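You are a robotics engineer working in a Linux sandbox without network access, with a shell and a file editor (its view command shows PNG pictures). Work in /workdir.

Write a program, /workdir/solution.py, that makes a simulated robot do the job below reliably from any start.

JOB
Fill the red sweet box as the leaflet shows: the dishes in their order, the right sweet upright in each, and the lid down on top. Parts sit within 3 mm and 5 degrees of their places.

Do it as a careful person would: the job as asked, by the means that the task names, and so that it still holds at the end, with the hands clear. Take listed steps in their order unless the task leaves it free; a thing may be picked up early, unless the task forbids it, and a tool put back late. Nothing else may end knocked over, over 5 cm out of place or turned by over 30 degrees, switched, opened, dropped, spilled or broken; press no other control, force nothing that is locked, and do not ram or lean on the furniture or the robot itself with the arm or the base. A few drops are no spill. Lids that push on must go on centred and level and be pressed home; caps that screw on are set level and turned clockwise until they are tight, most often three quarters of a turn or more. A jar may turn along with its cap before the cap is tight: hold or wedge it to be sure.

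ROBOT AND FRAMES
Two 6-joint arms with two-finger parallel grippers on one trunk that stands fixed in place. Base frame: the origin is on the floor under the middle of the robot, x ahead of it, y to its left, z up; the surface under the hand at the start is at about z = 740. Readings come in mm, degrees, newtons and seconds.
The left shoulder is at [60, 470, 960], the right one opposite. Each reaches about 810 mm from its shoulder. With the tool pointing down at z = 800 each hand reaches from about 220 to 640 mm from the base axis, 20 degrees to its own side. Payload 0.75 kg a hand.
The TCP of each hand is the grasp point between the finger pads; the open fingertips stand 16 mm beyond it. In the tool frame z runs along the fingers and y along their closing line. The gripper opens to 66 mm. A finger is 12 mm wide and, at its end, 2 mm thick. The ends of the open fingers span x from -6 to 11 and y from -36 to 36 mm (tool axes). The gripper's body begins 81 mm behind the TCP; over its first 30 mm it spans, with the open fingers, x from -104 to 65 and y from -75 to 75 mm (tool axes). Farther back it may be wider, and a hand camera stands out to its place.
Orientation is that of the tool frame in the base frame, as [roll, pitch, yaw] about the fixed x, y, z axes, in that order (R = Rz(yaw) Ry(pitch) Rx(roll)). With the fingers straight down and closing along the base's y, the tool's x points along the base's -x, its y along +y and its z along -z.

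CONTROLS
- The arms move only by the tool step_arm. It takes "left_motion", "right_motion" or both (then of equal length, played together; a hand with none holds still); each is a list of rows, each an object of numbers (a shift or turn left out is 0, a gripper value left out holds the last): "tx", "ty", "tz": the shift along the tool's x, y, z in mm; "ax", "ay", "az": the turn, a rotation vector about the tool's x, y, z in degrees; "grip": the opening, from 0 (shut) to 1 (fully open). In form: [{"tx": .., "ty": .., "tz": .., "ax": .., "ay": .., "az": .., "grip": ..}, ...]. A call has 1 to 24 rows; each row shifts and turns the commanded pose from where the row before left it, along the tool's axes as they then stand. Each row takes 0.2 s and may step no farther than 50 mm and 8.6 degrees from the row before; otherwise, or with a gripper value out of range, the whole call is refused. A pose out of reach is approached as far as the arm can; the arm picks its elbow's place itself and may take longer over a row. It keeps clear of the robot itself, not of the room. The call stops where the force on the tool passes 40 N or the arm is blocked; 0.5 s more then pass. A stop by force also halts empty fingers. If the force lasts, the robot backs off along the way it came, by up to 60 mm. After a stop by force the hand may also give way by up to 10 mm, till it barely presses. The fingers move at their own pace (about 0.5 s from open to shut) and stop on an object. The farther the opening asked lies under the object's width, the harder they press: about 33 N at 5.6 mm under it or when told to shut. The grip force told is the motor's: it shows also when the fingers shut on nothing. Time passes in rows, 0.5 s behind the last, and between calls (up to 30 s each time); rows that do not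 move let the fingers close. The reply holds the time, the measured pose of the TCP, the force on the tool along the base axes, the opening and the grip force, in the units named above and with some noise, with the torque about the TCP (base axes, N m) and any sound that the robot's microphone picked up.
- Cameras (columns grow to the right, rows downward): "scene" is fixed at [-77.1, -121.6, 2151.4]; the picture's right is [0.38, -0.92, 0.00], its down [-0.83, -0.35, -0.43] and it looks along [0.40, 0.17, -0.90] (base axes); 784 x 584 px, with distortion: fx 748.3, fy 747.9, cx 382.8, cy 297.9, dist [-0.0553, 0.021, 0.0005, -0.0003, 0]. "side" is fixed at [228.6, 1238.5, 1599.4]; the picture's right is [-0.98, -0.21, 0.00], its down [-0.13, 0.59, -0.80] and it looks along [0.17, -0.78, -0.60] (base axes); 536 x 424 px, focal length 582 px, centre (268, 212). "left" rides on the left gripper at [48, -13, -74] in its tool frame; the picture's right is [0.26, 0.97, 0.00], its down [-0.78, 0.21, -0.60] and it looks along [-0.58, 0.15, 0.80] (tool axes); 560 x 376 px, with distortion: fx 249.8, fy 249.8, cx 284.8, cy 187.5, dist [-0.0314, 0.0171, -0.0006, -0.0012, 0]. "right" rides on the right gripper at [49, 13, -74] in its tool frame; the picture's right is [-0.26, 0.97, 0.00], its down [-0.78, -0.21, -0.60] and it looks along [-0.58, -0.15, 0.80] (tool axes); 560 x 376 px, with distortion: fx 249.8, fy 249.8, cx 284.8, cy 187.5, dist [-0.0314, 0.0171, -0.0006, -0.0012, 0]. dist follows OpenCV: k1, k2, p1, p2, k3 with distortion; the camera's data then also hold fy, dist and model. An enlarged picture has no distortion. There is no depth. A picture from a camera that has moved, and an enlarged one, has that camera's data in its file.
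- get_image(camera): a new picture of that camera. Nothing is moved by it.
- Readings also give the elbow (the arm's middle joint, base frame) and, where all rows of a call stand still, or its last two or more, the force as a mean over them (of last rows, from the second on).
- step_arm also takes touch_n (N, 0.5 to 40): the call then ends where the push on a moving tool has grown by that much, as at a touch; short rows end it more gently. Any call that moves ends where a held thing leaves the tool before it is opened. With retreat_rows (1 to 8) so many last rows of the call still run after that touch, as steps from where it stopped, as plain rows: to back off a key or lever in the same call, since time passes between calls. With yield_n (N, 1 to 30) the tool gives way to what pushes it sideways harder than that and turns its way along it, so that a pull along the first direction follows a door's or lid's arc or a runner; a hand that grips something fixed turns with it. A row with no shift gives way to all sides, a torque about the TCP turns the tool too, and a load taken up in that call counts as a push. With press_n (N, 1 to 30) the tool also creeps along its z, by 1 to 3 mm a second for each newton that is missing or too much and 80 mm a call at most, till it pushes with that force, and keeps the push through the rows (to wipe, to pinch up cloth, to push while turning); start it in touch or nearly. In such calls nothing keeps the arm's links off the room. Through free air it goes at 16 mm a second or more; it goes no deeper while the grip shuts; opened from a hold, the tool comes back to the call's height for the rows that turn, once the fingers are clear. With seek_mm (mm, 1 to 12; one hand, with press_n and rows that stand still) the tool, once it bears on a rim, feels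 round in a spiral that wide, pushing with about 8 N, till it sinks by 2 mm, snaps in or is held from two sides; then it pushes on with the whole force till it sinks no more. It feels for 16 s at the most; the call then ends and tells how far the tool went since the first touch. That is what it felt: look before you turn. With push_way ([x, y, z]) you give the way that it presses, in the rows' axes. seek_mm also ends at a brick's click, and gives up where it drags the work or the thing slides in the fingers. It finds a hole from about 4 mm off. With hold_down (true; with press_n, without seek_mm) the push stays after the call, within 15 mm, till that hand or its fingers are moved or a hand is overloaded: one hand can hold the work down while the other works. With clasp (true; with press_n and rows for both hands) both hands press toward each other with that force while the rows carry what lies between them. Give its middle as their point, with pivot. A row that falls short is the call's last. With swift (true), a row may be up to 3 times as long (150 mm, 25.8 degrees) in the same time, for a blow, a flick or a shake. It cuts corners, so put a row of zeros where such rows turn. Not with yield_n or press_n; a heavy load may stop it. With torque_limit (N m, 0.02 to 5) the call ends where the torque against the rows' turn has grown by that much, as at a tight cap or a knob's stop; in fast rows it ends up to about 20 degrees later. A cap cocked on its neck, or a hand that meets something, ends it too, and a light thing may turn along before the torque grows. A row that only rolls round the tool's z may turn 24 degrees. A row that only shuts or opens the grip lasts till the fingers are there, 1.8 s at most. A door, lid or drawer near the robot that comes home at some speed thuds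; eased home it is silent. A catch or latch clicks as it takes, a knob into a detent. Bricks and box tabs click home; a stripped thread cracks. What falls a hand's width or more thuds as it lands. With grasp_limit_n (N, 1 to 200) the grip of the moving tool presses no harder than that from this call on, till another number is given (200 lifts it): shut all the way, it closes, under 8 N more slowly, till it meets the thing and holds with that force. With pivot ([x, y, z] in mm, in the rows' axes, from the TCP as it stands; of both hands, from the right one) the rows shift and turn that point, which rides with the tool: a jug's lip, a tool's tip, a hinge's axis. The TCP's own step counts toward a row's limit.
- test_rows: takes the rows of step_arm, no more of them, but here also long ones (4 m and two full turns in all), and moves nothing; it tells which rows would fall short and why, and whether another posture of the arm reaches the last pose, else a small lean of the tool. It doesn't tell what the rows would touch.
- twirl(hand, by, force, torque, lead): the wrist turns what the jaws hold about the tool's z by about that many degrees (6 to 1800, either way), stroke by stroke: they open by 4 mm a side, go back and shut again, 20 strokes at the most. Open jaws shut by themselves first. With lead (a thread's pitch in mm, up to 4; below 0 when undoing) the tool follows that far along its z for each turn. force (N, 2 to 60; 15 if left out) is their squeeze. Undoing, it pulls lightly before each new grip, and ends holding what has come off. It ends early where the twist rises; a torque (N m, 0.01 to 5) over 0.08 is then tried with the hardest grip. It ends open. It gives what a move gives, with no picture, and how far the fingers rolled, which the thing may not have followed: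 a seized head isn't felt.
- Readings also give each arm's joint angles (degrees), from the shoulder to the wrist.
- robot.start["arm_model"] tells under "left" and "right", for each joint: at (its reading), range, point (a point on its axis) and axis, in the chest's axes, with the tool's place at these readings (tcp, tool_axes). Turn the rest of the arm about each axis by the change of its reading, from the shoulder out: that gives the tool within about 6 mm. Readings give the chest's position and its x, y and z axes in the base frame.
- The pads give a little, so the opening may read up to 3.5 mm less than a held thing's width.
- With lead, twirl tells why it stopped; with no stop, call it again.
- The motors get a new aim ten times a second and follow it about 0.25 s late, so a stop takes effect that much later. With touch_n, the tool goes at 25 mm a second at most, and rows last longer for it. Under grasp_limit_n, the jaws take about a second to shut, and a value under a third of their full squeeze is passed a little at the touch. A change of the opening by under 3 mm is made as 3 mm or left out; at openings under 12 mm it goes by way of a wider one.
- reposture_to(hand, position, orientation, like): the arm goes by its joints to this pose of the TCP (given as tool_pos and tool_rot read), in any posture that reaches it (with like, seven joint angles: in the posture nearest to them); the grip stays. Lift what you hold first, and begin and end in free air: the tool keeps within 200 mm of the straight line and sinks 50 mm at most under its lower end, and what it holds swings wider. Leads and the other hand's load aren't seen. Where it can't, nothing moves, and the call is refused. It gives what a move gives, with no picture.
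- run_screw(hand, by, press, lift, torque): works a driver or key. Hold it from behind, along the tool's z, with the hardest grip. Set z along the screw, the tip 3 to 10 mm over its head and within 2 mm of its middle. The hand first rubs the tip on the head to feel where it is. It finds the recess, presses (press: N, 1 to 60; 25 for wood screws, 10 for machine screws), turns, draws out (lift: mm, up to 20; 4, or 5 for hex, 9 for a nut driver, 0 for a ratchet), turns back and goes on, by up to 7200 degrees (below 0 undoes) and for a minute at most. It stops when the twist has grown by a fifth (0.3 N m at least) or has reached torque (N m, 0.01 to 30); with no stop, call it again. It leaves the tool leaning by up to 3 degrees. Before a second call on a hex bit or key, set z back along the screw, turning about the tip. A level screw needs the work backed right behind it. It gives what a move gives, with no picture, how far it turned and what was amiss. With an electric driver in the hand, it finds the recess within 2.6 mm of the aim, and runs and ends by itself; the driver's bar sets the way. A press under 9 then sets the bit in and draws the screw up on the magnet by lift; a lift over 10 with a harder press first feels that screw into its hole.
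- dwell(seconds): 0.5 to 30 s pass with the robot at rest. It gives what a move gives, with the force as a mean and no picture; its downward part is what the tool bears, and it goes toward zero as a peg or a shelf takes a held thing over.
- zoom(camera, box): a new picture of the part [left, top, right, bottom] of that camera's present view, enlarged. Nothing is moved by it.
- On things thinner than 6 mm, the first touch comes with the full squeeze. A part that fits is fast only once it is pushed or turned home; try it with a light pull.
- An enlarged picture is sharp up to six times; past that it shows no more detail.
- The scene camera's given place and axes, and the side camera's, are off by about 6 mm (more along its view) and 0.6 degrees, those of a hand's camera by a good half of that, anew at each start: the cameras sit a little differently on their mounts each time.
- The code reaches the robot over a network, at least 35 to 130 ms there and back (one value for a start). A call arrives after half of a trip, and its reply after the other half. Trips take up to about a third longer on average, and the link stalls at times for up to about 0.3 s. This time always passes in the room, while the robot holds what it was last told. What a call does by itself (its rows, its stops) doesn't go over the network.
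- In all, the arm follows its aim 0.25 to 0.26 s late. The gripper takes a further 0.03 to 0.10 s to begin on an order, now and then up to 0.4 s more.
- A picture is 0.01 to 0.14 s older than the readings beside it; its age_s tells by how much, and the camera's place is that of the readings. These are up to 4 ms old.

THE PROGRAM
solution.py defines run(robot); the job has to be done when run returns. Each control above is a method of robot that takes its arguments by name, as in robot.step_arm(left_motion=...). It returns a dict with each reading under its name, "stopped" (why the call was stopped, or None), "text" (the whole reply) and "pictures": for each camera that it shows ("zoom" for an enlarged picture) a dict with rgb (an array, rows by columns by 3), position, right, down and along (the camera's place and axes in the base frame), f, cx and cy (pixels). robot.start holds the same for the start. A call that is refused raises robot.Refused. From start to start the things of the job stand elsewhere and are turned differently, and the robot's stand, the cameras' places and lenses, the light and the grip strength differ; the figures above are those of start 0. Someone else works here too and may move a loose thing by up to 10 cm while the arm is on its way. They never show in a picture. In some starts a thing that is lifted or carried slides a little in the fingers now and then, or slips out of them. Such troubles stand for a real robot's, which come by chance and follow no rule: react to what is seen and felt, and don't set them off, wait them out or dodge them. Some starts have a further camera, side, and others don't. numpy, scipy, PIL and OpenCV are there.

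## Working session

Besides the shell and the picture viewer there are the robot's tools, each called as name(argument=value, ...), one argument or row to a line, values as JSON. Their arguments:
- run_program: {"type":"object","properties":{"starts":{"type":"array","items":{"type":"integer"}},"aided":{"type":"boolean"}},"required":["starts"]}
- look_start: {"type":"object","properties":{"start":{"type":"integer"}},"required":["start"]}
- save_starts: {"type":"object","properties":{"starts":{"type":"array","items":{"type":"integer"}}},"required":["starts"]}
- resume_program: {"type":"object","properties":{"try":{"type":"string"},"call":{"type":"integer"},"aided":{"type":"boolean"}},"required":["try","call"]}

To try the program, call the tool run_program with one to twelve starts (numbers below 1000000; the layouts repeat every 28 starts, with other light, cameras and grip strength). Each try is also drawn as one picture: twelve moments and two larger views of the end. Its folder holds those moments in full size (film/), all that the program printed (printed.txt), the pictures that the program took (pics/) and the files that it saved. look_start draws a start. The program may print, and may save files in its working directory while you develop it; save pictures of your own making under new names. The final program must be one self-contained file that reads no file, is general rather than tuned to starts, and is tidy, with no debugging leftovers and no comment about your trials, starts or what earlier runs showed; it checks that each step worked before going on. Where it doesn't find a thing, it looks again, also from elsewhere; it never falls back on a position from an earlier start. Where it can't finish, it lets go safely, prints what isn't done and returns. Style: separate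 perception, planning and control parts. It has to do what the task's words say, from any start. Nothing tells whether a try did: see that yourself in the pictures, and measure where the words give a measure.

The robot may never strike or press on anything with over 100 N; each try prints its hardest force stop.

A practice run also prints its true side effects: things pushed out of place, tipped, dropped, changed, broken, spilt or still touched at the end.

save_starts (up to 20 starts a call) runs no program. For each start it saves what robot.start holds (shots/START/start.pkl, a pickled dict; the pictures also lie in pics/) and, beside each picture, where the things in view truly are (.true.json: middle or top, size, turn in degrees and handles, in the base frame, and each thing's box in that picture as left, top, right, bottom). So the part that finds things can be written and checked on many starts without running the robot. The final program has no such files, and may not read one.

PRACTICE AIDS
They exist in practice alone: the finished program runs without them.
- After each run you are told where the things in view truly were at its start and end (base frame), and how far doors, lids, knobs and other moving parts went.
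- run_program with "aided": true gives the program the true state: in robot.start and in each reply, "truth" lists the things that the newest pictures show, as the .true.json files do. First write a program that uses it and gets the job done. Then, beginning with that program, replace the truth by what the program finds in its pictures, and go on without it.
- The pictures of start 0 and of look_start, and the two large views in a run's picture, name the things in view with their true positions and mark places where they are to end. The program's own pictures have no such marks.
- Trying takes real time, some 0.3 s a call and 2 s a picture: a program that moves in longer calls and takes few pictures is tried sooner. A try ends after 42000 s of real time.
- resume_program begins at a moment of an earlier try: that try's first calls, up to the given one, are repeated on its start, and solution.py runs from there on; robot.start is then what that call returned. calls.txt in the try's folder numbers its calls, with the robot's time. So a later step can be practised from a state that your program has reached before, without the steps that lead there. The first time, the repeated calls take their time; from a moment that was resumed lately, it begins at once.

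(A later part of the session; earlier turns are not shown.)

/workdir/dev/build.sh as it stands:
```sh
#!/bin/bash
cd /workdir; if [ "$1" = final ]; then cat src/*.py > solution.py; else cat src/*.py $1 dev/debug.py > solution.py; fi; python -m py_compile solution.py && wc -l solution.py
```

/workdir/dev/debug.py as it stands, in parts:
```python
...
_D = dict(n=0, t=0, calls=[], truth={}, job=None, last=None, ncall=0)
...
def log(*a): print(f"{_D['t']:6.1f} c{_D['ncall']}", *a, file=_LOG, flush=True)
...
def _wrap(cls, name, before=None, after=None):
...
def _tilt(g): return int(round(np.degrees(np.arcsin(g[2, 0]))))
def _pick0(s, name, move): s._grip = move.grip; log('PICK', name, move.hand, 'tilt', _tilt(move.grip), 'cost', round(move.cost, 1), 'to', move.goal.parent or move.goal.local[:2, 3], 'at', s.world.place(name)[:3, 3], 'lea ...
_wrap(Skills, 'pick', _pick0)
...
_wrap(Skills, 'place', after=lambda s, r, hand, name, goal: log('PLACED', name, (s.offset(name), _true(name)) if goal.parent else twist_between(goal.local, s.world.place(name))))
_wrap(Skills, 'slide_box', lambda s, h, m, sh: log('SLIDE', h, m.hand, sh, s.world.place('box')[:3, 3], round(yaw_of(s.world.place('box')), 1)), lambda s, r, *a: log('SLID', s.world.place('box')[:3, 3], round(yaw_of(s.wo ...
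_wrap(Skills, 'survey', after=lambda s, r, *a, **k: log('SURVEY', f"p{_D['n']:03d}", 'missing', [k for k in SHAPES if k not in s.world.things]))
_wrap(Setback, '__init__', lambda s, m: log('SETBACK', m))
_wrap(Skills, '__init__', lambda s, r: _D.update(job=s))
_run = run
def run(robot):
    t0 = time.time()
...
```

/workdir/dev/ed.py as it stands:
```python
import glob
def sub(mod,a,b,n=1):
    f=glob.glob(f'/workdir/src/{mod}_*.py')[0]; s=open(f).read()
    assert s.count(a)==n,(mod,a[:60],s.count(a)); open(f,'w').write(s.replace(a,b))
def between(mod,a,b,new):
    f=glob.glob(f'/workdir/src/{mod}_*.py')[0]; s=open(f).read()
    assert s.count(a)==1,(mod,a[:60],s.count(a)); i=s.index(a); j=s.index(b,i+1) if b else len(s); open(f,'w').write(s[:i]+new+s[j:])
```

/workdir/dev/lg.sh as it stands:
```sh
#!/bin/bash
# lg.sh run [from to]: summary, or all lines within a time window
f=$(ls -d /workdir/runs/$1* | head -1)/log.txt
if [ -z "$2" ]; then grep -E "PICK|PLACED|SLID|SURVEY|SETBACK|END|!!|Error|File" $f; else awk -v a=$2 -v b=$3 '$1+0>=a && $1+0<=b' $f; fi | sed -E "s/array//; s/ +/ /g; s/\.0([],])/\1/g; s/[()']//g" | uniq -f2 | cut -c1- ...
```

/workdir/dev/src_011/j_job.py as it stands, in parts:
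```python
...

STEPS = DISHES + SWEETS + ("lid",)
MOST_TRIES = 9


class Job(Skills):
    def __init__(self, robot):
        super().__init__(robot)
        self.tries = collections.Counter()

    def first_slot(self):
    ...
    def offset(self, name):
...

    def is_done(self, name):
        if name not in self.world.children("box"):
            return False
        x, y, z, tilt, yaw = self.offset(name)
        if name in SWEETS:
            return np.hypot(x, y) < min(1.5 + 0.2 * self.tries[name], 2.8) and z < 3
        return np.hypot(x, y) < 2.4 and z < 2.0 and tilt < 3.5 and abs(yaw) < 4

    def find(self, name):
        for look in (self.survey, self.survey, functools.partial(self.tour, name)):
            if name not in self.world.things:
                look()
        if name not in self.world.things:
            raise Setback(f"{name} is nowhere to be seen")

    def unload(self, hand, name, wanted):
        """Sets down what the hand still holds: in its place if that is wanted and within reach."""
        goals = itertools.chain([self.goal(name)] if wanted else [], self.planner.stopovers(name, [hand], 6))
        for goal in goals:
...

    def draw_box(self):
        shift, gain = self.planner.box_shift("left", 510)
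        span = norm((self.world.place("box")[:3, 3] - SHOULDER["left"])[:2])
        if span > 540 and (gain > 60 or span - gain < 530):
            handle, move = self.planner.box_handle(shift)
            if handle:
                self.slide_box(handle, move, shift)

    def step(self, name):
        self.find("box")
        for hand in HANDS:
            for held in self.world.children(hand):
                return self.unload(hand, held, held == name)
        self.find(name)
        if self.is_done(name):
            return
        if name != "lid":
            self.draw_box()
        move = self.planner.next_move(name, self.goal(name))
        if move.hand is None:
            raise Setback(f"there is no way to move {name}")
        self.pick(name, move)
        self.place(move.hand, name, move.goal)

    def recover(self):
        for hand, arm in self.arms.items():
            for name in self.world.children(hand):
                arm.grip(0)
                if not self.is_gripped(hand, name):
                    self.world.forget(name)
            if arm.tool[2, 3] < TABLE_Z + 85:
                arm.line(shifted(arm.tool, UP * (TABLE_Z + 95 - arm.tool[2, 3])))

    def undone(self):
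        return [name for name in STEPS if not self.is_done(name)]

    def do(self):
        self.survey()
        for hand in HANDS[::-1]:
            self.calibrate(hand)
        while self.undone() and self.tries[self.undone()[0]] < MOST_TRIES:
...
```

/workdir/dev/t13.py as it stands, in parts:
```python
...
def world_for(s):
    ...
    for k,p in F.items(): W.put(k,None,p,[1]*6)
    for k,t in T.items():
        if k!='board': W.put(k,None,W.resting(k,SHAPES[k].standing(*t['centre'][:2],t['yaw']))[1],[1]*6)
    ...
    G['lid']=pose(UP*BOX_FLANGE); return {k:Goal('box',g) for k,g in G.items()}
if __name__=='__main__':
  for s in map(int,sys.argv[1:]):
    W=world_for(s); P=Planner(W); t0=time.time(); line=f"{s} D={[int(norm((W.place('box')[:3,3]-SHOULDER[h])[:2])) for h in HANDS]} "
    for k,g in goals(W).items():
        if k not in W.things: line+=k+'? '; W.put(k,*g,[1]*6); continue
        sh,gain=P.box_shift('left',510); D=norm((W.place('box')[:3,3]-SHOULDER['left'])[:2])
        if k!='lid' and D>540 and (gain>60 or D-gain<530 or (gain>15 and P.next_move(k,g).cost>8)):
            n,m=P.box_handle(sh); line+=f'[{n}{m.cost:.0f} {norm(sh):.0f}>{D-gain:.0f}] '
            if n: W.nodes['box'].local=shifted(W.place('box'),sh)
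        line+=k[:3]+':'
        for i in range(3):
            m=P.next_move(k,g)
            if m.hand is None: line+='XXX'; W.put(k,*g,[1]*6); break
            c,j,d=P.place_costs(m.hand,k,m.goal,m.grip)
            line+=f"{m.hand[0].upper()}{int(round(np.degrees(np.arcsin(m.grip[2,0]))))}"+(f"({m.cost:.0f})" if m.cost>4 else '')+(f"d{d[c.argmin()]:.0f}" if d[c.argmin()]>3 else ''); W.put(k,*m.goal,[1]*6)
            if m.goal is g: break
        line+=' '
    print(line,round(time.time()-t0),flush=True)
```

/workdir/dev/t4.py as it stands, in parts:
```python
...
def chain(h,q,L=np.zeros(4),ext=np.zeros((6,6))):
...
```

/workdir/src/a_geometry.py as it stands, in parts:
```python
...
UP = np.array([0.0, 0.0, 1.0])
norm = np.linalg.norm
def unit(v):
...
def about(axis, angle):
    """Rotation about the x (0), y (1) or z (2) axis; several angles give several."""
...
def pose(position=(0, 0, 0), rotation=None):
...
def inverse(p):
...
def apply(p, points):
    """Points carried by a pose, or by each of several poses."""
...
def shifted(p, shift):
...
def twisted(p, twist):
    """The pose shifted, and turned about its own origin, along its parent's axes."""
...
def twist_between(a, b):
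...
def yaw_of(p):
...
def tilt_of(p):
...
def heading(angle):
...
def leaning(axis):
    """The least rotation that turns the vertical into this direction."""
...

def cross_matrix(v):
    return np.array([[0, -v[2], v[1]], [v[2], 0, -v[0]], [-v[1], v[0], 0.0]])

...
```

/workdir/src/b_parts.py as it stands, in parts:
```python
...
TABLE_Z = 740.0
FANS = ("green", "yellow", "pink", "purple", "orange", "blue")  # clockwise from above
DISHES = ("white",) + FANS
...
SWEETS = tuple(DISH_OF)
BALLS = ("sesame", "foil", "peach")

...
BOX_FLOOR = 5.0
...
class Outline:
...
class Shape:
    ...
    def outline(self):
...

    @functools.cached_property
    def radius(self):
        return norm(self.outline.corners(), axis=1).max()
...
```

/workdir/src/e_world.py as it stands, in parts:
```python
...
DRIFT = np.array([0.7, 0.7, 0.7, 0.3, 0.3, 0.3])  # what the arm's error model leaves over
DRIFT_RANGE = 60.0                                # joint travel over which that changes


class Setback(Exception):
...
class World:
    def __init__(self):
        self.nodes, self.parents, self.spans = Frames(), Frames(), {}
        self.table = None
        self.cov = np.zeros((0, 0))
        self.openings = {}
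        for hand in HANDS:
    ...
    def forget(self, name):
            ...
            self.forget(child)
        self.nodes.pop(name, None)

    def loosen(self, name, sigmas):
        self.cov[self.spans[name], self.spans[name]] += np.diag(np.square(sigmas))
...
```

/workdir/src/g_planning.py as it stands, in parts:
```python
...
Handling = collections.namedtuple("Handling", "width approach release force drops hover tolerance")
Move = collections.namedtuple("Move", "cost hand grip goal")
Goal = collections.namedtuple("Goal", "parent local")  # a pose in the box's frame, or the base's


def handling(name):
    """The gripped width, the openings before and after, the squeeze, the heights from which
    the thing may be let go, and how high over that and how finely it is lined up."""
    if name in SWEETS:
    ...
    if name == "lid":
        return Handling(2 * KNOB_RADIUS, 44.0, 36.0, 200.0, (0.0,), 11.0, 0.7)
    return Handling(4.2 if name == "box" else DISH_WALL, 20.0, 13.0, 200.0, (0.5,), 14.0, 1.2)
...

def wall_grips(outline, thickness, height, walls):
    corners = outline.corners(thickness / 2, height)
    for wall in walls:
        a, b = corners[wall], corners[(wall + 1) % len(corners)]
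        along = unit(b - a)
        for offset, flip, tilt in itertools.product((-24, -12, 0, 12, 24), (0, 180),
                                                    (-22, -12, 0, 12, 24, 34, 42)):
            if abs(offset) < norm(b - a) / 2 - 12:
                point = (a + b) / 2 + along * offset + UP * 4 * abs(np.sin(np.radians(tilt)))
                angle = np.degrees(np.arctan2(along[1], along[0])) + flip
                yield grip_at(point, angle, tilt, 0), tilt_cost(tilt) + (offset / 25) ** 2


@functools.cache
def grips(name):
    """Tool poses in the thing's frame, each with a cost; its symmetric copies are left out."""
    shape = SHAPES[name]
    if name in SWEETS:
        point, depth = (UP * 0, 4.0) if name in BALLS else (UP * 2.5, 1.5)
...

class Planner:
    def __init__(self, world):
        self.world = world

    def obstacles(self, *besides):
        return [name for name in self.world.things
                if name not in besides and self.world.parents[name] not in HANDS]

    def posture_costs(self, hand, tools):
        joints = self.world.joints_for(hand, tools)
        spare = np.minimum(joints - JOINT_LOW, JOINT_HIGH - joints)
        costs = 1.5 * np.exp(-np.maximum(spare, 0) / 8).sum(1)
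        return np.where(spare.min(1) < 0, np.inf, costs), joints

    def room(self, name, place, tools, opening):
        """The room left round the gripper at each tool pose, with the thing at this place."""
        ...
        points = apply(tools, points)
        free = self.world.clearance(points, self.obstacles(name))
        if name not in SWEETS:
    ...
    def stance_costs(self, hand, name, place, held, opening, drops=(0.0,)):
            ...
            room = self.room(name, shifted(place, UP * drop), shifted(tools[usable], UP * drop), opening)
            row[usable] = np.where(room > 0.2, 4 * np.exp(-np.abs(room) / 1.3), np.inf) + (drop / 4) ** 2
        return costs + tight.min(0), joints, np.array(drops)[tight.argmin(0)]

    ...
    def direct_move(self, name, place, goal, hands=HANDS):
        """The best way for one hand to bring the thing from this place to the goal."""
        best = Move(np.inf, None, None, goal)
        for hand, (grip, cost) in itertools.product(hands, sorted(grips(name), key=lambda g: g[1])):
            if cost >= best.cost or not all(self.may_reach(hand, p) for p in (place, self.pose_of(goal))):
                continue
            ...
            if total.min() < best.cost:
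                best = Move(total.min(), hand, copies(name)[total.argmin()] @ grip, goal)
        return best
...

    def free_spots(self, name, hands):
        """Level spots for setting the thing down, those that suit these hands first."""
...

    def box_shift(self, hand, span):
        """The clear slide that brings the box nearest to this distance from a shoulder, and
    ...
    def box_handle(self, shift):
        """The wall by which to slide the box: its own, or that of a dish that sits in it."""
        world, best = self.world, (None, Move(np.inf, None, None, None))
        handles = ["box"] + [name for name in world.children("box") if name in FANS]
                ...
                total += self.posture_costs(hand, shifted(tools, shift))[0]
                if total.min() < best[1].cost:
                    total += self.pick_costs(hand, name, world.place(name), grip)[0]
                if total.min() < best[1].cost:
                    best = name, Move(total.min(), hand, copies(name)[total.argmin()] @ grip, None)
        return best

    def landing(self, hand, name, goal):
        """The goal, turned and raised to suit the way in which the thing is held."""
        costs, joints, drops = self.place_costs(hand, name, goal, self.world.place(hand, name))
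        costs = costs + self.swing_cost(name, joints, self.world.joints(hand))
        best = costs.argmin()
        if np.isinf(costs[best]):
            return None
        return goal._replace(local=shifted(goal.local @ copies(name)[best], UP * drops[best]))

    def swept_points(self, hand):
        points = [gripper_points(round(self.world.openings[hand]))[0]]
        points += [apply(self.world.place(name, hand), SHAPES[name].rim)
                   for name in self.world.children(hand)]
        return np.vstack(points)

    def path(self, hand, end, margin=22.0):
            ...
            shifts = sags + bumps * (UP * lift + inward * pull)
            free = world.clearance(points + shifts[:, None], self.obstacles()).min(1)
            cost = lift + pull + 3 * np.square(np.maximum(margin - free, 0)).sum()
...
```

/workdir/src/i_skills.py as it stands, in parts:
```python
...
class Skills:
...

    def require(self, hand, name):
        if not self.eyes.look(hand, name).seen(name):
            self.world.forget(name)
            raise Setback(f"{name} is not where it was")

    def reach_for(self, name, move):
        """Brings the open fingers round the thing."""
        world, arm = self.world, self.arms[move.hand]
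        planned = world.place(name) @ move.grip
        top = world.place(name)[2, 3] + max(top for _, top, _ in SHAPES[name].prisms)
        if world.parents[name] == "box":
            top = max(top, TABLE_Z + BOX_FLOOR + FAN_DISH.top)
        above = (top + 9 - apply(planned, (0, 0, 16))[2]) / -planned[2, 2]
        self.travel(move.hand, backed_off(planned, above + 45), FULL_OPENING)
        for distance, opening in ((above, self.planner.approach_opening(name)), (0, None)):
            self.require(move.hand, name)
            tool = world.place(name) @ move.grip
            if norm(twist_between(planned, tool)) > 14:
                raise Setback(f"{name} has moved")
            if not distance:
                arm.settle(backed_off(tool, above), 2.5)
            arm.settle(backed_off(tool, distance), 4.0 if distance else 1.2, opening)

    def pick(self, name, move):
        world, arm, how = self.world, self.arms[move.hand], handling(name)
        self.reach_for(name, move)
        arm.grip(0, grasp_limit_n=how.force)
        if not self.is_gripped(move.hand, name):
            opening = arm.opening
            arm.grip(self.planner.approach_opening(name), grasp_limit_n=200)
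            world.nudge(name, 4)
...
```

```bash
cd /workdir/dev && cat > e.py <<'EOF'
from ed import *
sub('g','200.0, (0.0,), 11.0, 0.7)','200.0, (-1.5,), 12.5, 0.7)')
between('g','def wall_grips','@functools.cache\ndef grips','''def wall_grips(outline, thickness, height, walls):
    """Pinches of these walls. The thing's weight twists it least where the wall is nearest to it."""
    corners = outline.corners(thickness / 2, height)
    sums = cv2.moments(corners[:, :2].astype(np.float32))
    weight = np.array([sums["m10"], sums["m01"], 0]) / sums["m00"]
    for wall in walls:
        a, b = corners[wall], corners[(wall + 1) % len(corners)]
        along = unit(b - a)
        angle = np.degrees(np.arctan2(along[1], along[0]))
        for lever, flip, tilt in itertools.product((-32, -21, -10, -5, 0, 5, 10, 21, 32), (0, 180),
                                                   (-22, -12, 0, 12, 24, 33, 40, 45)):
            run = (weight - a) @ along + lever
            if 12 < run < norm(b - a) - 12:
                point = a + along * run + UP * 4 * abs(np.sin(np.radians(tilt)))
                yield grip_at(point, angle + flip, tilt, 0), tilt_cost(tilt) + (lever / 16) ** 2


''')
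between('g','class Planner:','    def room(self','''class Planner:
    def __init__(self, world):
        self.world = world
        self.ignored = ()  # things to plan as if they were out of the way
        self.mishaps = []  # tool poses at which something went wrong

    def posture_costs(self, hand, tools):
        joints = self.world.joints_for(hand, tools)
        spare = np.minimum(joints - JOINT_LOW, JOINT_HIGH - joints)
        costs = 1.5 * np.exp(-np.maximum(spare, 0) / 8).sum(1)
        for tool in self.mishaps:
            costs += 1.5 * np.exp(-np.square((tools - tool) / (0.6, 0.6, 0.6, 30)).sum((1, 2)))
        return np.where(spare.min(1) < 0, np.inf, costs), joints

''')
sub('g','free = self.world.clearance(points, self.obstacles(name))','free = self.world.clearance(points, self.world.obstacles(name, *self.ignored))')
sub('g','self.obstacles()).min(1)','world.obstacles()).min(1)')
between('g','    def free_spots(self','    def box_shift(self','''    def free_spots(self, name, hands, shunned=None):
        """Level spots for setting the thing down, those that suit these hands first."""
        world, radius = self.world, SHAPES[name].radius
        x0, x1, y0, y1 = WORK_AREA
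        spots = np.mgrid[x0:x1:6, y0:y1:6, TABLE_Z + 4:TABLE_Z + 5].reshape(3, -1).T
        free = np.min([world.beyond_outline(other, spots) - 70 * (other == shunned)
                       for other in world.obstacles(name, "board")] + [beyond_robot(spots)], axis=0)
        past_board = world.beyond_outline("board", spots)
        level = (past_board > radius + 6) | ((past_board < -18) & (name in SWEETS)) | (name == "lid")
        gap = 12 if name == "lid" else 30
        spots = spots[level & (free > radius + gap) & (world.beyond_table(spots) < -45)]
        spans = np.array([norm((spots - SHOULDER[hand])[:, :2], axis=1) for hand in hands])
        spots = spots[np.argsort(np.abs(spans - 480).max(0))]
        while len(spots):
            yield spots[0]
            spots = spots[norm(spots - spots[0], axis=1) > 50]

    def stopovers(self, name, hands, count, shunned=None):
        spots = itertools.islice(self.free_spots(name, hands, shunned), count)
        for spot, yaw in itertools.product(spots, range(0, 360, 45) if name in FANS else (0,)):
            yield Goal(*self.world.resting(name, SHAPES[name].standing(*spot[:2], yaw)))

    def nearer_hand(self, name):
        return HANDS[int(self.world.place(name)[1, 3] < 0)]

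    def next_move(self, name, goal):
        """The first move of the best route to the goal, which may lead over a stopover on the
        table. The cost is that of the whole route."""
        place = self.world.place(name)
        best = self.direct_move(name, place, goal)
        least = DETOUR + self.direct_move(name, place, Goal(None, place)).cost / 2
        for stopover in itertools.chain(self.stopovers(name, HANDS, 4),
                                        self.stopovers(name, [self.nearer_hand(name)], 1)):
            if least >= best.cost:
                break
            second = self.direct_move(name, stopover.local, goal)
            if second.cost + least < best.cost:
                first = self.direct_move(name, place, stopover)
                if first.cost + second.cost + DETOUR < best.cost:
                    best = first._replace(cost=first.cost + second.cost + DETOUR)
        return best

    def clearing_move(self, name, goal, cost):
        """A move that takes a neighbour out of the way, if that makes the route cheaper."""
        world, best = self.world, Move(cost, None, None, None, goal)
        for other in world.children(None):
            if other in STEPS and other != name and world.beyond_outline(other, world.place(name)[:3, 3]) < 130:
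                self.ignored = (other,)
                after = self.next_move(name, goal).cost + DETOUR
                self.ignored = ()
                if after < best.cost:
                    move = self.move_away(other, name)
                    best = min(best, move._replace(cost=move.cost + after), key=lambda m: m.cost)
        return best

    def move_away(self, name, shunned):
        goals = self.stopovers(name, [self.nearer_hand(name)], 2, shunned)
        return min((self.direct_move(name, self.world.place(name), goal) for goal in goals),
                   key=lambda move: move.cost, default=NO_MOVE)

    def righting_move(self, name):
        """A move that turns a toppled sweet toward upright: the tool leans one way as it picks
        the sweet up, and the other way as it sets it down."""
        place, shape, best = self.world.place(name), SHAPES[name], NO_MOVE
        lean = np.degrees(np.arctan2(place[1, 2], place[0, 2]))
        for hand in HANDS:
            picks, picking = self.leaning_tools(hand, name, place, (lean, lean + 180))
            for spot in itertools.islice(self.free_spots(name, [hand]), 8):
                places, placing = self.leaning_tools(hand, name, shape.standing(*spot[:2]), range(0, 360, 15))
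                goals = places[None] @ (np.linalg.inv(picks) @ place)[:, None]
                total = picking[:, None] + placing + np.degrees(np.arccos(goals[..., 2, 2].clip(-1, 1))) / 5
                total += max(self.world.beyond_table(spot) + 130, 0) / 25
                i, j = np.unravel_index(total.argmin(), total.shape)
                if total[i, j] < best.cost and self.world.beyond_outline("board", spot) > 35:
                    goal = Goal(None, shape.lying(spot, goals[i, j, :3, :3]))
                    best = Move(total[i, j], name, hand, inverse(place) @ picks[i], goal)
        return best

    def leaning_tools(self, hand, name, place, angles):
        stances = list(itertools.product(angles, range(-40, 46, 5)))
        tools = np.array([grip_at(place[:3, 3], angle, tilt, 4.0) for angle, tilt in stances])
        room = self.room(name, place, tools, handling(name).approach)
        costs = self.posture_costs(hand, tools)[0] + [(tilt / 30) ** 2 for _, tilt in stances]
        return tools, np.where(room > 1, costs, np.inf)

''')
sub('g','Move = collections.namedtuple("Move", "cost hand grip goal")\n','Move = collections.namedtuple("Move", "cost name hand grip goal")\n')
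sub('g','''or the base's


def handling''','''or the base's
NO_MOVE = Move(np.inf, None, None, None, None)
DETOUR = 3.5  # the cost of handling a thing once more


def handling''')
sub('g','best = Move(np.inf, None, None, goal)','best = NO_MOVE')
sub('g','best = Move(total.min(), hand, copies','best = Move(total.min(), name, hand, copies')
sub('g','self.world, (None, Move(np.inf, None, None, None))','self.world, NO_MOVE')
sub('g','best[1].cost','best.cost',2)
sub('g','best = name, Move(total.min(), hand, copies','best = Move(total.min(), name, hand, copies')
sub('g','Move(cost, None, None, None, goal)','NO_MOVE._replace(cost=cost)')
between('g','    def landing(self','    def swept_points','''    def landing(self, hand, name, goal):
        """The goal, turned and raised to suit the way in which the thing is held. A thing that
        has swung in the fingers may come down aslant, if the hand cannot make up for it."""
        held = self.world.place(name, hand)
        most = 90 if goal.parent is None else 20 if name in SWEETS else 6
        for slant in sorted(range(-most, most + 1, 2), key=abs):
            grip = inverse(pose(PINCH, about(1, slant)) @ pose(-PINCH) @ held)
            costs, joints, drops = self.place_costs(hand, name, goal, grip)
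            costs = costs + self.swing_cost(name, joints, self.world.joints(hand))
            best = costs.argmin()
            if np.isfinite(costs[best]):
                return goal._replace(local=shifted(goal.local @ copies(name)[best] @ grip @ held, UP * drops[best]))
        return None

''')
sub('g','''            row[usable] = np.where(room > 0.2, 4 * np.exp(-np.abs(room) / 1.3), np.inf) + (drop / 4) ** 2
''','''            row[usable] = np.where(room > -1.0, 4 * np.exp(-room.clip(-1) / 1.3), np.inf) + (drop / 4) ** 2
''')
sub('b','BALLS = (','STEPS = DISHES + SWEETS + ("lid",)\nBALLS = (')

# ---- skills
between('i','    def require(self','    def reach_for','''    def require(self, hand, name):
        if not self.eyes.look(hand, name).seen(name) and not self.eyes.look_closely(hand, name).seen(name):
            self.world.forget(name)
            raise Setback(f"{name} is not where it was")

    def circle_round(self, hand, name):
        """Goes round a thing and gives enlarged pictures of it from three sides."""
        rolls = (-100, 0, 100)[::1 if self.world.joints(hand)[5] > 0 else -1]
        for roll in rolls:
            spot = self.world.place(name)[:3, 3] + UP * SHAPES[name].top
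            self.travel(hand, self.viewpoint(hand, spot, roll, abs(roll) / 8, 80), FULL_OPENING)
            self.eyes.look(hand, name)
            yield self.eyes.look_closely(hand, name)

    def examine(self, name):
        """Finds how a thing rests that may lean on another one or lie on its side."""
        world, merits, seen = self.world, 0, False
        axes = np.vstack([world.place(name)[:3, 2], sphere_points(150)])
        for shot in self.circle_round(self.planner.nearer_hand(name), name):
            seen |= shot.seen(name)
            if name in SWEETS:
                merits = merits + shot.axis_merits(name, axes)
        if not seen:
            world.forget(name)
            raise Setback(f"{name} is not where it was")
        if name in SWEETS:
            world.note_axis(name, axes, merits)
        world.examined.add(name)

''')
between('i','    def reach_for(self',None,'''    def reach_for(self, move):
        """Brings the open fingers round the thing."""
        world, arm, name = self.world, self.arms[move.hand], move.name
        planned = world.place(name) @ move.grip
        top = apply(world.place(name), SHAPES[name].faces)[..., 2].max() + 1
        if world.parents[name] == "box":
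            top = max(top, TABLE_Z + BOX_FLOOR + FAN_DISH.top)
        above = (top + 9 - apply(planned, (0, 0, 16))[2]) / -planned[2, 2]
        self.travel(move.hand, backed_off(planned, above + 45), FULL_OPENING)
        for distance, opening in ((above, self.planner.approach_opening(name)), (0, None)):
            self.require(move.hand, name)
            tool = world.place(name) @ move.grip
            if norm(twist_between(planned, tool)) > 14:
                raise Setback(f"{name} has moved")
            if not distance:
                arm.settle(backed_off(tool, above), 2.5)
            arm.settle(backed_off(tool, distance), 4.0 if distance else 1.2, opening)
        if arm.miss(tool) > 3:
            world.nudge(name, 4)
            raise Setback(f"the fingers do not get round {name}")

    def pick(self, move):
        world, arm, name = self.world, self.arms[move.hand], move.name
        self.reach_for(move)
        arm.grip(0, grasp_limit_n=handling(name).force)
        if not self.is_gripped(move.hand, name):
            opening = arm.opening
            arm.grip(self.planner.approach_opening(name), grasp_limit_n=200)
            world.nudge(name, 4)
            raise Setback(f"the fingers shut to {opening} mm on {name}")
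        stray = twist_between(pose(), world.place(name, move.hand) @ move.grip) * (1, 0, 1, 0, 1, 0)
        world.put(name, move.hand, twisted(pose(), stray) @ inverse(move.grip), (0.3,) * 6)
        world.nudge(name, 1.0)

    def is_gripped(self, hand, name):
        width = handling(name).width
        return max(width - 8, 1.0) < self.arms[hand].opening < width + 3

    def check_hold(self, hand, name, *landmarks):
        """Sees how the thing sits in the fingers, and that the landmarks are in their places."""
        if not self.is_gripped(hand, name):
            raise Setback(f"{name} has slipped out of the fingers")
        self.world.nudge(name, 0.5)
        shot = self.eyes.look(hand, name, *landmarks)
        for landmark in landmarks:
            if landmark in shot.scores and not shot.seen(landmark):
                self.world.forget(landmark)
                raise Setback(f"{landmark} is not where it was")
        if name not in SWEETS and not shot.seen(name):
            self.world.nudge(name, 6)
            shot.study(name, alone=True)

    def place(self, hand, name, goal):
        """Carries the held thing to the goal and sets it down there."""
        world, arm, how = self.world, self.arms[hand], handling(name)
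        far = norm((self.planner.pose_of(goal) - world.place(name))[:3, 3]) > 8
        if far:
            foot = world.place(name)[2, 3] - SHAPES[name].waist - TABLE_Z
            arm.line(shifted(arm.tool, UP * max(15, LOOKING_HEIGHT - foot)))
        self.check_hold(hand, name)
        landing = self.landing(hand, name, goal)

        def tool(height):
            return shifted(self.planner.pose_of(landing), UP * height) @ world.place(hand, name)

        if far:
            self.travel(hand, tool(LOOKING_HEIGHT))
            world.nudge("box", 0.5)
            self.check_hold(hand, name, *["box"] * bool(goal.parent))
            landing = self.landing(hand, name, goal, arm.tool)
            arm.settle(tool(LOOKING_HEIGHT - 15), 3.0)
        for _ in range(3):
            for _ in range(4 if goal.parent else 0):
                arm.settle(tool(how.hover), how.tolerance)
                self.check_hold(hand, name)
                if arm.miss(tool(how.hover)) < how.tolerance + 1:
                    break
            arm.settle(tool(how.hover), how.tolerance if goal.parent else 3.0)
            if not how.hover:
                break
            arm.line(tool(0), pace=5, learn=False)
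            self.check_hold(hand, name)
            if goal.parent is None or arm.tool[2, 3] - tool(0)[2, 3] < 3:
                break
        self.let_go(hand, name)
        self.require(hand, name)
        if goal.parent:
            self.eyes.look_closely(hand, name)

    def landing(self, hand, name, goal, near=None):
        landing = self.planner.landing(hand, name, goal, near)
        if landing is None:
            raise Setback(f"{name} cannot be set down as it is held")
        return landing

    def let_go(self, hand, name):
        world, arm = self.world, self.arms[hand]
        if tilt_of(world.place(name)) > 20:
            world.examined.discard(name)
        world.settle(name, world.place(name), 2.0)
        arm.grip(max(handling(name).release, arm.opening + 4), grasp_limit_n=200)
        for other in ("box", DISH_OF.get(name)):
            if world.parents[name] == "box" and other in world.things:
                world.loosen(other, (0.5, 0.5, 0, 0, 0, 0.4))
        self.withdraw(hand)

    def withdraw(self, hand):
        arm = self.arms[hand]
        arm.line(shifted(arm.tool, UP * 30))
        arm.line(backed_off(arm.tool, 40), opening=FULL_OPENING)

    def slide_box(self, move, shift):
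        world, arm = self.world, self.arms[move.hand]
        self.reach_for(move)
        arm.grip(0, grasp_limit_n=200)
        start = arm.tool
        try:
            arm.line(shifted(start, shift + UP), pace=8, learn=False)
        finally:
            arm.grip(handling(move.name).release)
            slid = shifted(world.place("box"), (arm.tool[:3, 3] - start[:3, 3]) * (1, 1, 0))
            world.put("box", None, slid, (5, 5, 0.15, 0.1, 0.1, 3))
        self.withdraw(move.hand)
        self.require(move.hand, "box")
''')
sub('g','def landing(self, hand, name, goal):','def landing(self, hand, name, goal, near=None):')
sub('g','''            best = costs.argmin()
            if np.isfinite(costs[best]):''','''            if near is not None:
                costs += 20 * np.square(self.pose_of(goal) @ copies(name) @ grip - near)[:, :3, :3].sum((1, 2))
            best = costs.argmin()
            if costs[best] < 25:''')
sub('a','def cross_matrix','''def sphere_points(count):
    heights = np.linspace(1, -1, count)
    return np.array([heading(137.5 * i) * np.sqrt(1 - z * z) + UP * z for i, z in enumerate(heights)])


def cross_matrix''')
sub('e','''        self.table = None
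''','''        self.table = None
        self.examined = set()
''')
sub('e','''        self.nodes.pop(name, None)
''','''        self.nodes.pop(name, None)
        self.examined.discard(name)
''')
open('/workdir/src/e_world.py','a').write('''
    def note_axis(self, name, axes, merits):
        """Notes how a sweet rests, from the merits of the directions that its axis may have."""
        place, toppled = self.place(name), axes[:, 2] < np.cos(np.radians(TOPPLED))
        self.settle(name, place, 2.0)
        perched = place[2, 3] - self.place(name)[2, 3] > 5
        if perched or merits[toppled].max() > merits[~toppled].max() + 3:
            odds = np.exp(merits - merits.max()) * (axes @ axes[merits.argmax()] > 0.85)
            place = pose(place[:3, 3], leaning(unit(odds @ axes)))
            parent = self.parents[name]
            self.put(name, parent, inverse(self.place(parent)) @ place, (2, 2, 2, 0, 0, 0))

    def rests_unsurely(self, name):
        rocks = self.cov.diagonal()[self.spans[name]][2:5].max() > 1
        return name not in self.examined and (rocks or name in SWEETS)
''')
sub('e','''# joint travel over which that changes
''','''# joint travel over which that changes
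TOPPLED = 42.0                                    # the tilt from which a sweet is off its foot
''')

# ---- job
sub('j','STEPS = DISHES + SWEETS + ("lid",)\nMOST_TRIES = 9\n','MOST_TRIES = 14\n')
between('j','    def is_done(self','    def find(self','''    def is_done(self, name):
        if name not in self.world.children("box"):
            return False
        x, y, z, tilt, yaw = self.offset(name)
        if name in SWEETS:
            slack = 2.3 if name in self.accepted else min(1.1 + 0.25 * self.placings[name], 2.6)
            return np.hypot(x, y) < slack and z < 4 and tilt < 15
        return np.hypot(x, y) < 2.4 and z < 1.8 and tilt < 3 and abs(yaw) < 4

    def accept(self, name):
        """Notes that a thing is in its place, where a dish can only sit flat between the ribs."""
        self.accepted.add(name)
        if name not in SWEETS:
            place = self.world.place(name, "box")
            seat = pose(self.goal(name).local[:3, 3], about(2, yaw_of(place) - self.offset(name)[4]))
            self.world.pin(name, seat, (0.6, 0.6, 0.1, 0.1, 0.1, 0.8))

''')
sub('j','''        self.tries = collections.Counter()
''','''        self.tries, self.placings = collections.Counter(), collections.Counter()
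        self.accepted = set()
''')
between('j','    def draw_box(self','def run(robot)','''    def draw_box(self):
        shift, gain = self.planner.box_shift("left", 510)
        span = norm((self.world.place("box")[:3, 3] - SHOULDER["left"])[:2])
        if span > 540 and (gain > 60 or span - gain < 530):
            move = self.planner.box_handle(shift)
            if move.name:
                self.slide_box(move, shift)

    def choose_move(self, name):
        if name in SWEETS and tilt_of(self.world.place(name)) > TOPPLED:
            return self.planner.righting_move(name)
        move = self.planner.next_move(name, self.goal(name))
        if move.cost > 9:
            clearing = self.planner.clearing_move(name, self.goal(name), move.cost - 1)
            move = clearing if clearing.name else move
        return move

    def step(self, name):
        self.recover()
        self.find("box")
        for hand in HANDS:
            for held in self.world.children(hand):
                return self.unload(hand, held, held == name)
        if name not in self.world.children("box"):
            self.park()
            if not self.eyes.all_in_place():
                self.survey()
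        self.find(name)
        if self.world.rests_unsurely(name):
            self.examine(name)
        if self.undone()[:1] != [name]:
            return
        if name != "lid":
            self.draw_box()
        move = self.choose_move(name)
        if move.name is None:
            raise Setback(f"there is no way to move {name}")
        self.pick(move)
        self.placings[name] += bool(move.goal.parent)
        self.place(move.hand, move.name, move.goal)

    def recover(self):
        """Lifts the hands clear, and finds out whether they still hold what they held."""
        for hand, arm in self.arms.items():
            for name in self.world.children(hand):
                arm.grip(0)
                if not self.is_gripped(hand, name):
                    self.world.forget(name)
            if arm.tool[2, 3] < TABLE_Z + 70:
                arm.line(shifted(arm.tool, UP * (TABLE_Z + 85 - arm.tool[2, 3])))

    def undone(self):
        done = [name for name in STEPS if self.is_done(name)]
        self.accepted &= set(done)
        for name in done:
            if name not in self.accepted:
                self.accept(name)
        return [name for name in STEPS if name not in done]

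    def do(self):
        self.survey()
        for hand in HANDS[::-1]:
            self.calibrate(hand)
        while self.undone() and self.tries[self.undone()[0]] < MOST_TRIES:
            name = self.undone()[0]
            try:
                self.step(name)
            except Setback as setback:
                print(setback)
                self.planner.mishaps += [arm.tool for arm in self.arms.values() if arm.tool[2, 3] < TABLE_Z + 100]
            self.tries[name] += 1
        self.park()
        print("Not done:", self.undone())


''')
s=open('debug.py').read()
s=s.replace("def _pick0(s, name, move): s._grip","def _pick0(s, move): name = move.name; s._grip").replace("lambda s, h, m, sh: log('SLIDE', h,","lambda s, m, sh: log('SLIDE', m.name,")
s=s.replace("_wrap(Setback,","""_wrap(World, 'note_axis', after=lambda s, r, name, axes, m: log('AXIS', name, 'rest', round(m[0], 1), 'up', round(m[axes[:, 2] > .74].max(), 1), 'toppled', round(m[axes[:, 2] < .74].max(), 1), 'best', round(np.degrees(np.arccos(axes[m.argmax(), 2].clip(-1, 1)))), '->', round(tilt_of(s.place(name))), 'TRUE', _D['truth'].get(name, {}).get('tilt')))
_wrap(Setback,""")
open('debug.py','w').write(s)
s=open('lg.sh').read().replace("PICK|","PICK|AXIS|"); open('lg.sh','w').write(s)
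s=open('t13.py').read()
i=s.index("if __name__")
s=s[:i].replace("    for k,t in T.items():","    W.table=F['board']\n    for k,t in T.items():")+'''if __name__=='__main__':
  for s in map(int,sys.argv[1:]):
    W=world_for(s); J=Job.__new__(Job); J.world=W; P=J.planner=Planner(W); t0=time.time(); line=f"{s} D={[int(norm((W.place('box')[:3,3]-SHOULDER[h])[:2])) for h in HANDS]} "
    def slide(m,sh):
        global line
        W.nodes['box'].local=shifted(W.place('box'),sh); line+=f"[{m.name}{m.cost:.0f} {norm(sh):.0f}>{norm((W.place('box')[:3,3]-SHOULDER['left'])[:2]):.0f}] "
    J.slide_box=slide
    for k,g in goals(W).items():
        if k not in W.things: line+=k+'? '; W.put(k,*g,[1]*6); continue
        part=k[:3]+':'
        for i in range(5):
            if k!='lid': J.draw_box()
            m=J.choose_move(k)
            if m.hand is None: part+='XXX'; W.put(k,*g,[1]*6); break
            c,j,d=P.place_costs(m.hand,m.name,m.goal,m.grip)
            part+=(f'<{m.name}>' if m.name!=k else '')+f"{m.hand[0].upper()}{int(round(np.degrees(np.arcsin(m.grip[2,0]))))}"+(f"({m.cost:.0f})" if m.cost>(4 if m.goal.parent else 8) else '')+(f"d{d[c.argmin()]:.0f}" if d[c.argmin()]>4 else ''); W.put(m.name,*m.goal,[1]*6)
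            if m.goal.parent: break
        if '(' in part or 'X' in part or '<' in part: line+=part+' '
    print(line,round(time.time()-t0),flush=True)
'''
open('t13.py','w').write(s)
EOF
python e.py; (OMP_NUM_THREADS=1 python t13.py 0 1 2 3 4 5 6 7 8 9 > o1.txt 2>&1 & OMP_NUM_THREADS=1 python t13.py 10 11 12 13 14 15 16 17 18 19 > o2.txt 2>&1; wait); cat o1.txt o2.txt
```

```text
0 D=[594, 780] [box1 85>510] moo:<lid>R15(16)R46(11)L0 pea:L20(5) alm:L35(5)  25
1 D=[659, 671] yel:L-12(6) pin:L0(19)L40(14) pur:L33(11)R33 [box2 195>541] [green1 35>509]  67
2 D=[610, 712] [box1 95>540] pur:XXX [box2 60>509] pea:L20(7)  16
3 D=[629, 775] [box1 75>560] pur:L0(4) [box1 70>511] moo:L28(5)d5  21
4 D=[640, 682] [box1 90>551] pur:L45(16)L12 [box1 45>509] lid:R46(4)  30
5 D=[509, 816] moo:L20(4) ses:L35(5)  11
6 D=[664, 682] whi:L-22(5) [box1 80>591] [box2 170>511]  18
7 D=[607, 790] pin:L33(5) [box1 105>511] tea:L28(6)d5  26
8 D=[661, 765] [box1 80>590] [box2 150>511] moo:R28(9)L10 ses:L35(6)  18
9 D=[631, 734] [box1 75>565] [box2 110>510]  25
10 D=[582, 729] pin:L-12(4) [box1 90>507]  17
11 D=[659, 647] [box1 75>594] pin:L-22(4) pur:L24(9)L24 tea:R0(9)L20(5) [box3 195>515] alm:L20(4)  39
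12 D=[614, 683] [box1 95>527] ses:R28(5) pea:L20(5) lid:R46(5)  13
13 D=[596, 714] [box1 85>511] lid:R46(5)  13
14 D=[559, 740] [box0 30>530] moo:L20(5) taro? alm:R35(5)  11
15 D=[636, 640] pin:L33(5) pur:XXX [box2 160>509] alm:R28(5)  35
16 D=[645, 676] pin:L33(6) pur:L33(9)R33 ora:L24(4) [box2 160>507]  40
17 D=[686, 644] yel:L-22(9) pin:L0(27)R45(23) pur:L33(11)R24 [box3 145>600] [box1 90>510] pea:L10(4) alm:R35(6)  100
18 D=[621, 690] [box1 70>552] [box2 50>508] lid:R46(6)  21
19 D=[586, 696] [box0 70>519] ses:L35(5) lid:R46(5)  22
```

```bash
cd /workdir && wc -l src/*.py && ls dev && cat dev/build.sh && ls runs
```

```text
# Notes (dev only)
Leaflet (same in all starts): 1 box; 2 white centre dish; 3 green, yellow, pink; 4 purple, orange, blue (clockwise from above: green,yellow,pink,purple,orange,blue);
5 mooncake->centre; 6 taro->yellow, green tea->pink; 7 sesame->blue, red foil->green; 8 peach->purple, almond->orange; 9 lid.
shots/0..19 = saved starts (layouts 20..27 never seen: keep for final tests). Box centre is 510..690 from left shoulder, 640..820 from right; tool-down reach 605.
Arm = ViperX/ALOHA2 (upper 300+60 offset, fore 300, wrist->TCP 200); dev/base.py has fk/ik + experiment helper X. Calls start from last COMMANDED pose.
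Joint hysteresis (q-qcmd, deg): q1 +-.36, q2 .7+-.8, q3 -.25+-.55, q4..6 +-.25; decaying dither (8 rows) gives ~0.8mm sigma. runs/004_start0 has close-ups (*.png+*.pkl).
Keep prints short (run_program replies are long). Sim runs about real time.
   116 src/a_geometry.py
   324 src/b_parts.py
    72 src/c_kinematics.py
   217 src/d_vision.py
   263 src/e_world.py
   302 src/f_eyes.py
   322 src/g_planning.py
   121 src/h_control.py
   225 src/i_skills.py
   146 src/j_job.py
  2108 total
b1.pkl
b1.py
b2.py
b3.py
b4.py
b5.py
b6.py
b7.py
b8.pkl
b8.py
b9.py
ba.py
ba0.pkl
ba1.pkl
ba2.pkl
base.py
build.sh
cams0.pkl
crop.py
debug.py
e.py
e1.py
e2.py
e3.py
e4.py
ed.py
fix0.pkl
fix1.pkl
fix10.pkl
fix11.pkl
fix12.pkl
fix13.pkl
fix14.pkl
fix15.pkl
fix16.pkl
fix17.pkl
fix18.pkl
fix19.pkl
fix2.pkl
fix3.pkl
fix4.pkl
fix5.pkl
fix6.pkl
fix7.pkl
fix8.pkl
fix9.pkl
lg.sh
lib.py
m1.png
m2.png
m3.png
mont.py
o1.txt
o2.txt
plot.py
show.py
src_011
t1.py
t10.py
t11.py
t12.py
t13.py
t14.py
t15.py
t16.py
t17.py
t18.py
t19.py
t2.py
t20.py
t21.py
t22.py
t23.py
t3.py
t4.py
t5.py
t6.py
t7.py
t8.py
t9.py
v0.py
x.py
#!/bin/bash
cd /workdir; if [ "$1" = final ]; then cat src/*.py > solution.py; else cat src/*.py $1 dev/debug.py > solution.py; fi; python -m py_compile solution.py && wc -l solution.py
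002_start0
003_start0
004_start0
005_start12
005_start3
006_start0
008_start12
009_start12
010_start12
011_start12
011_start3
011_start7
012_start14
012_start19
012_start2
```

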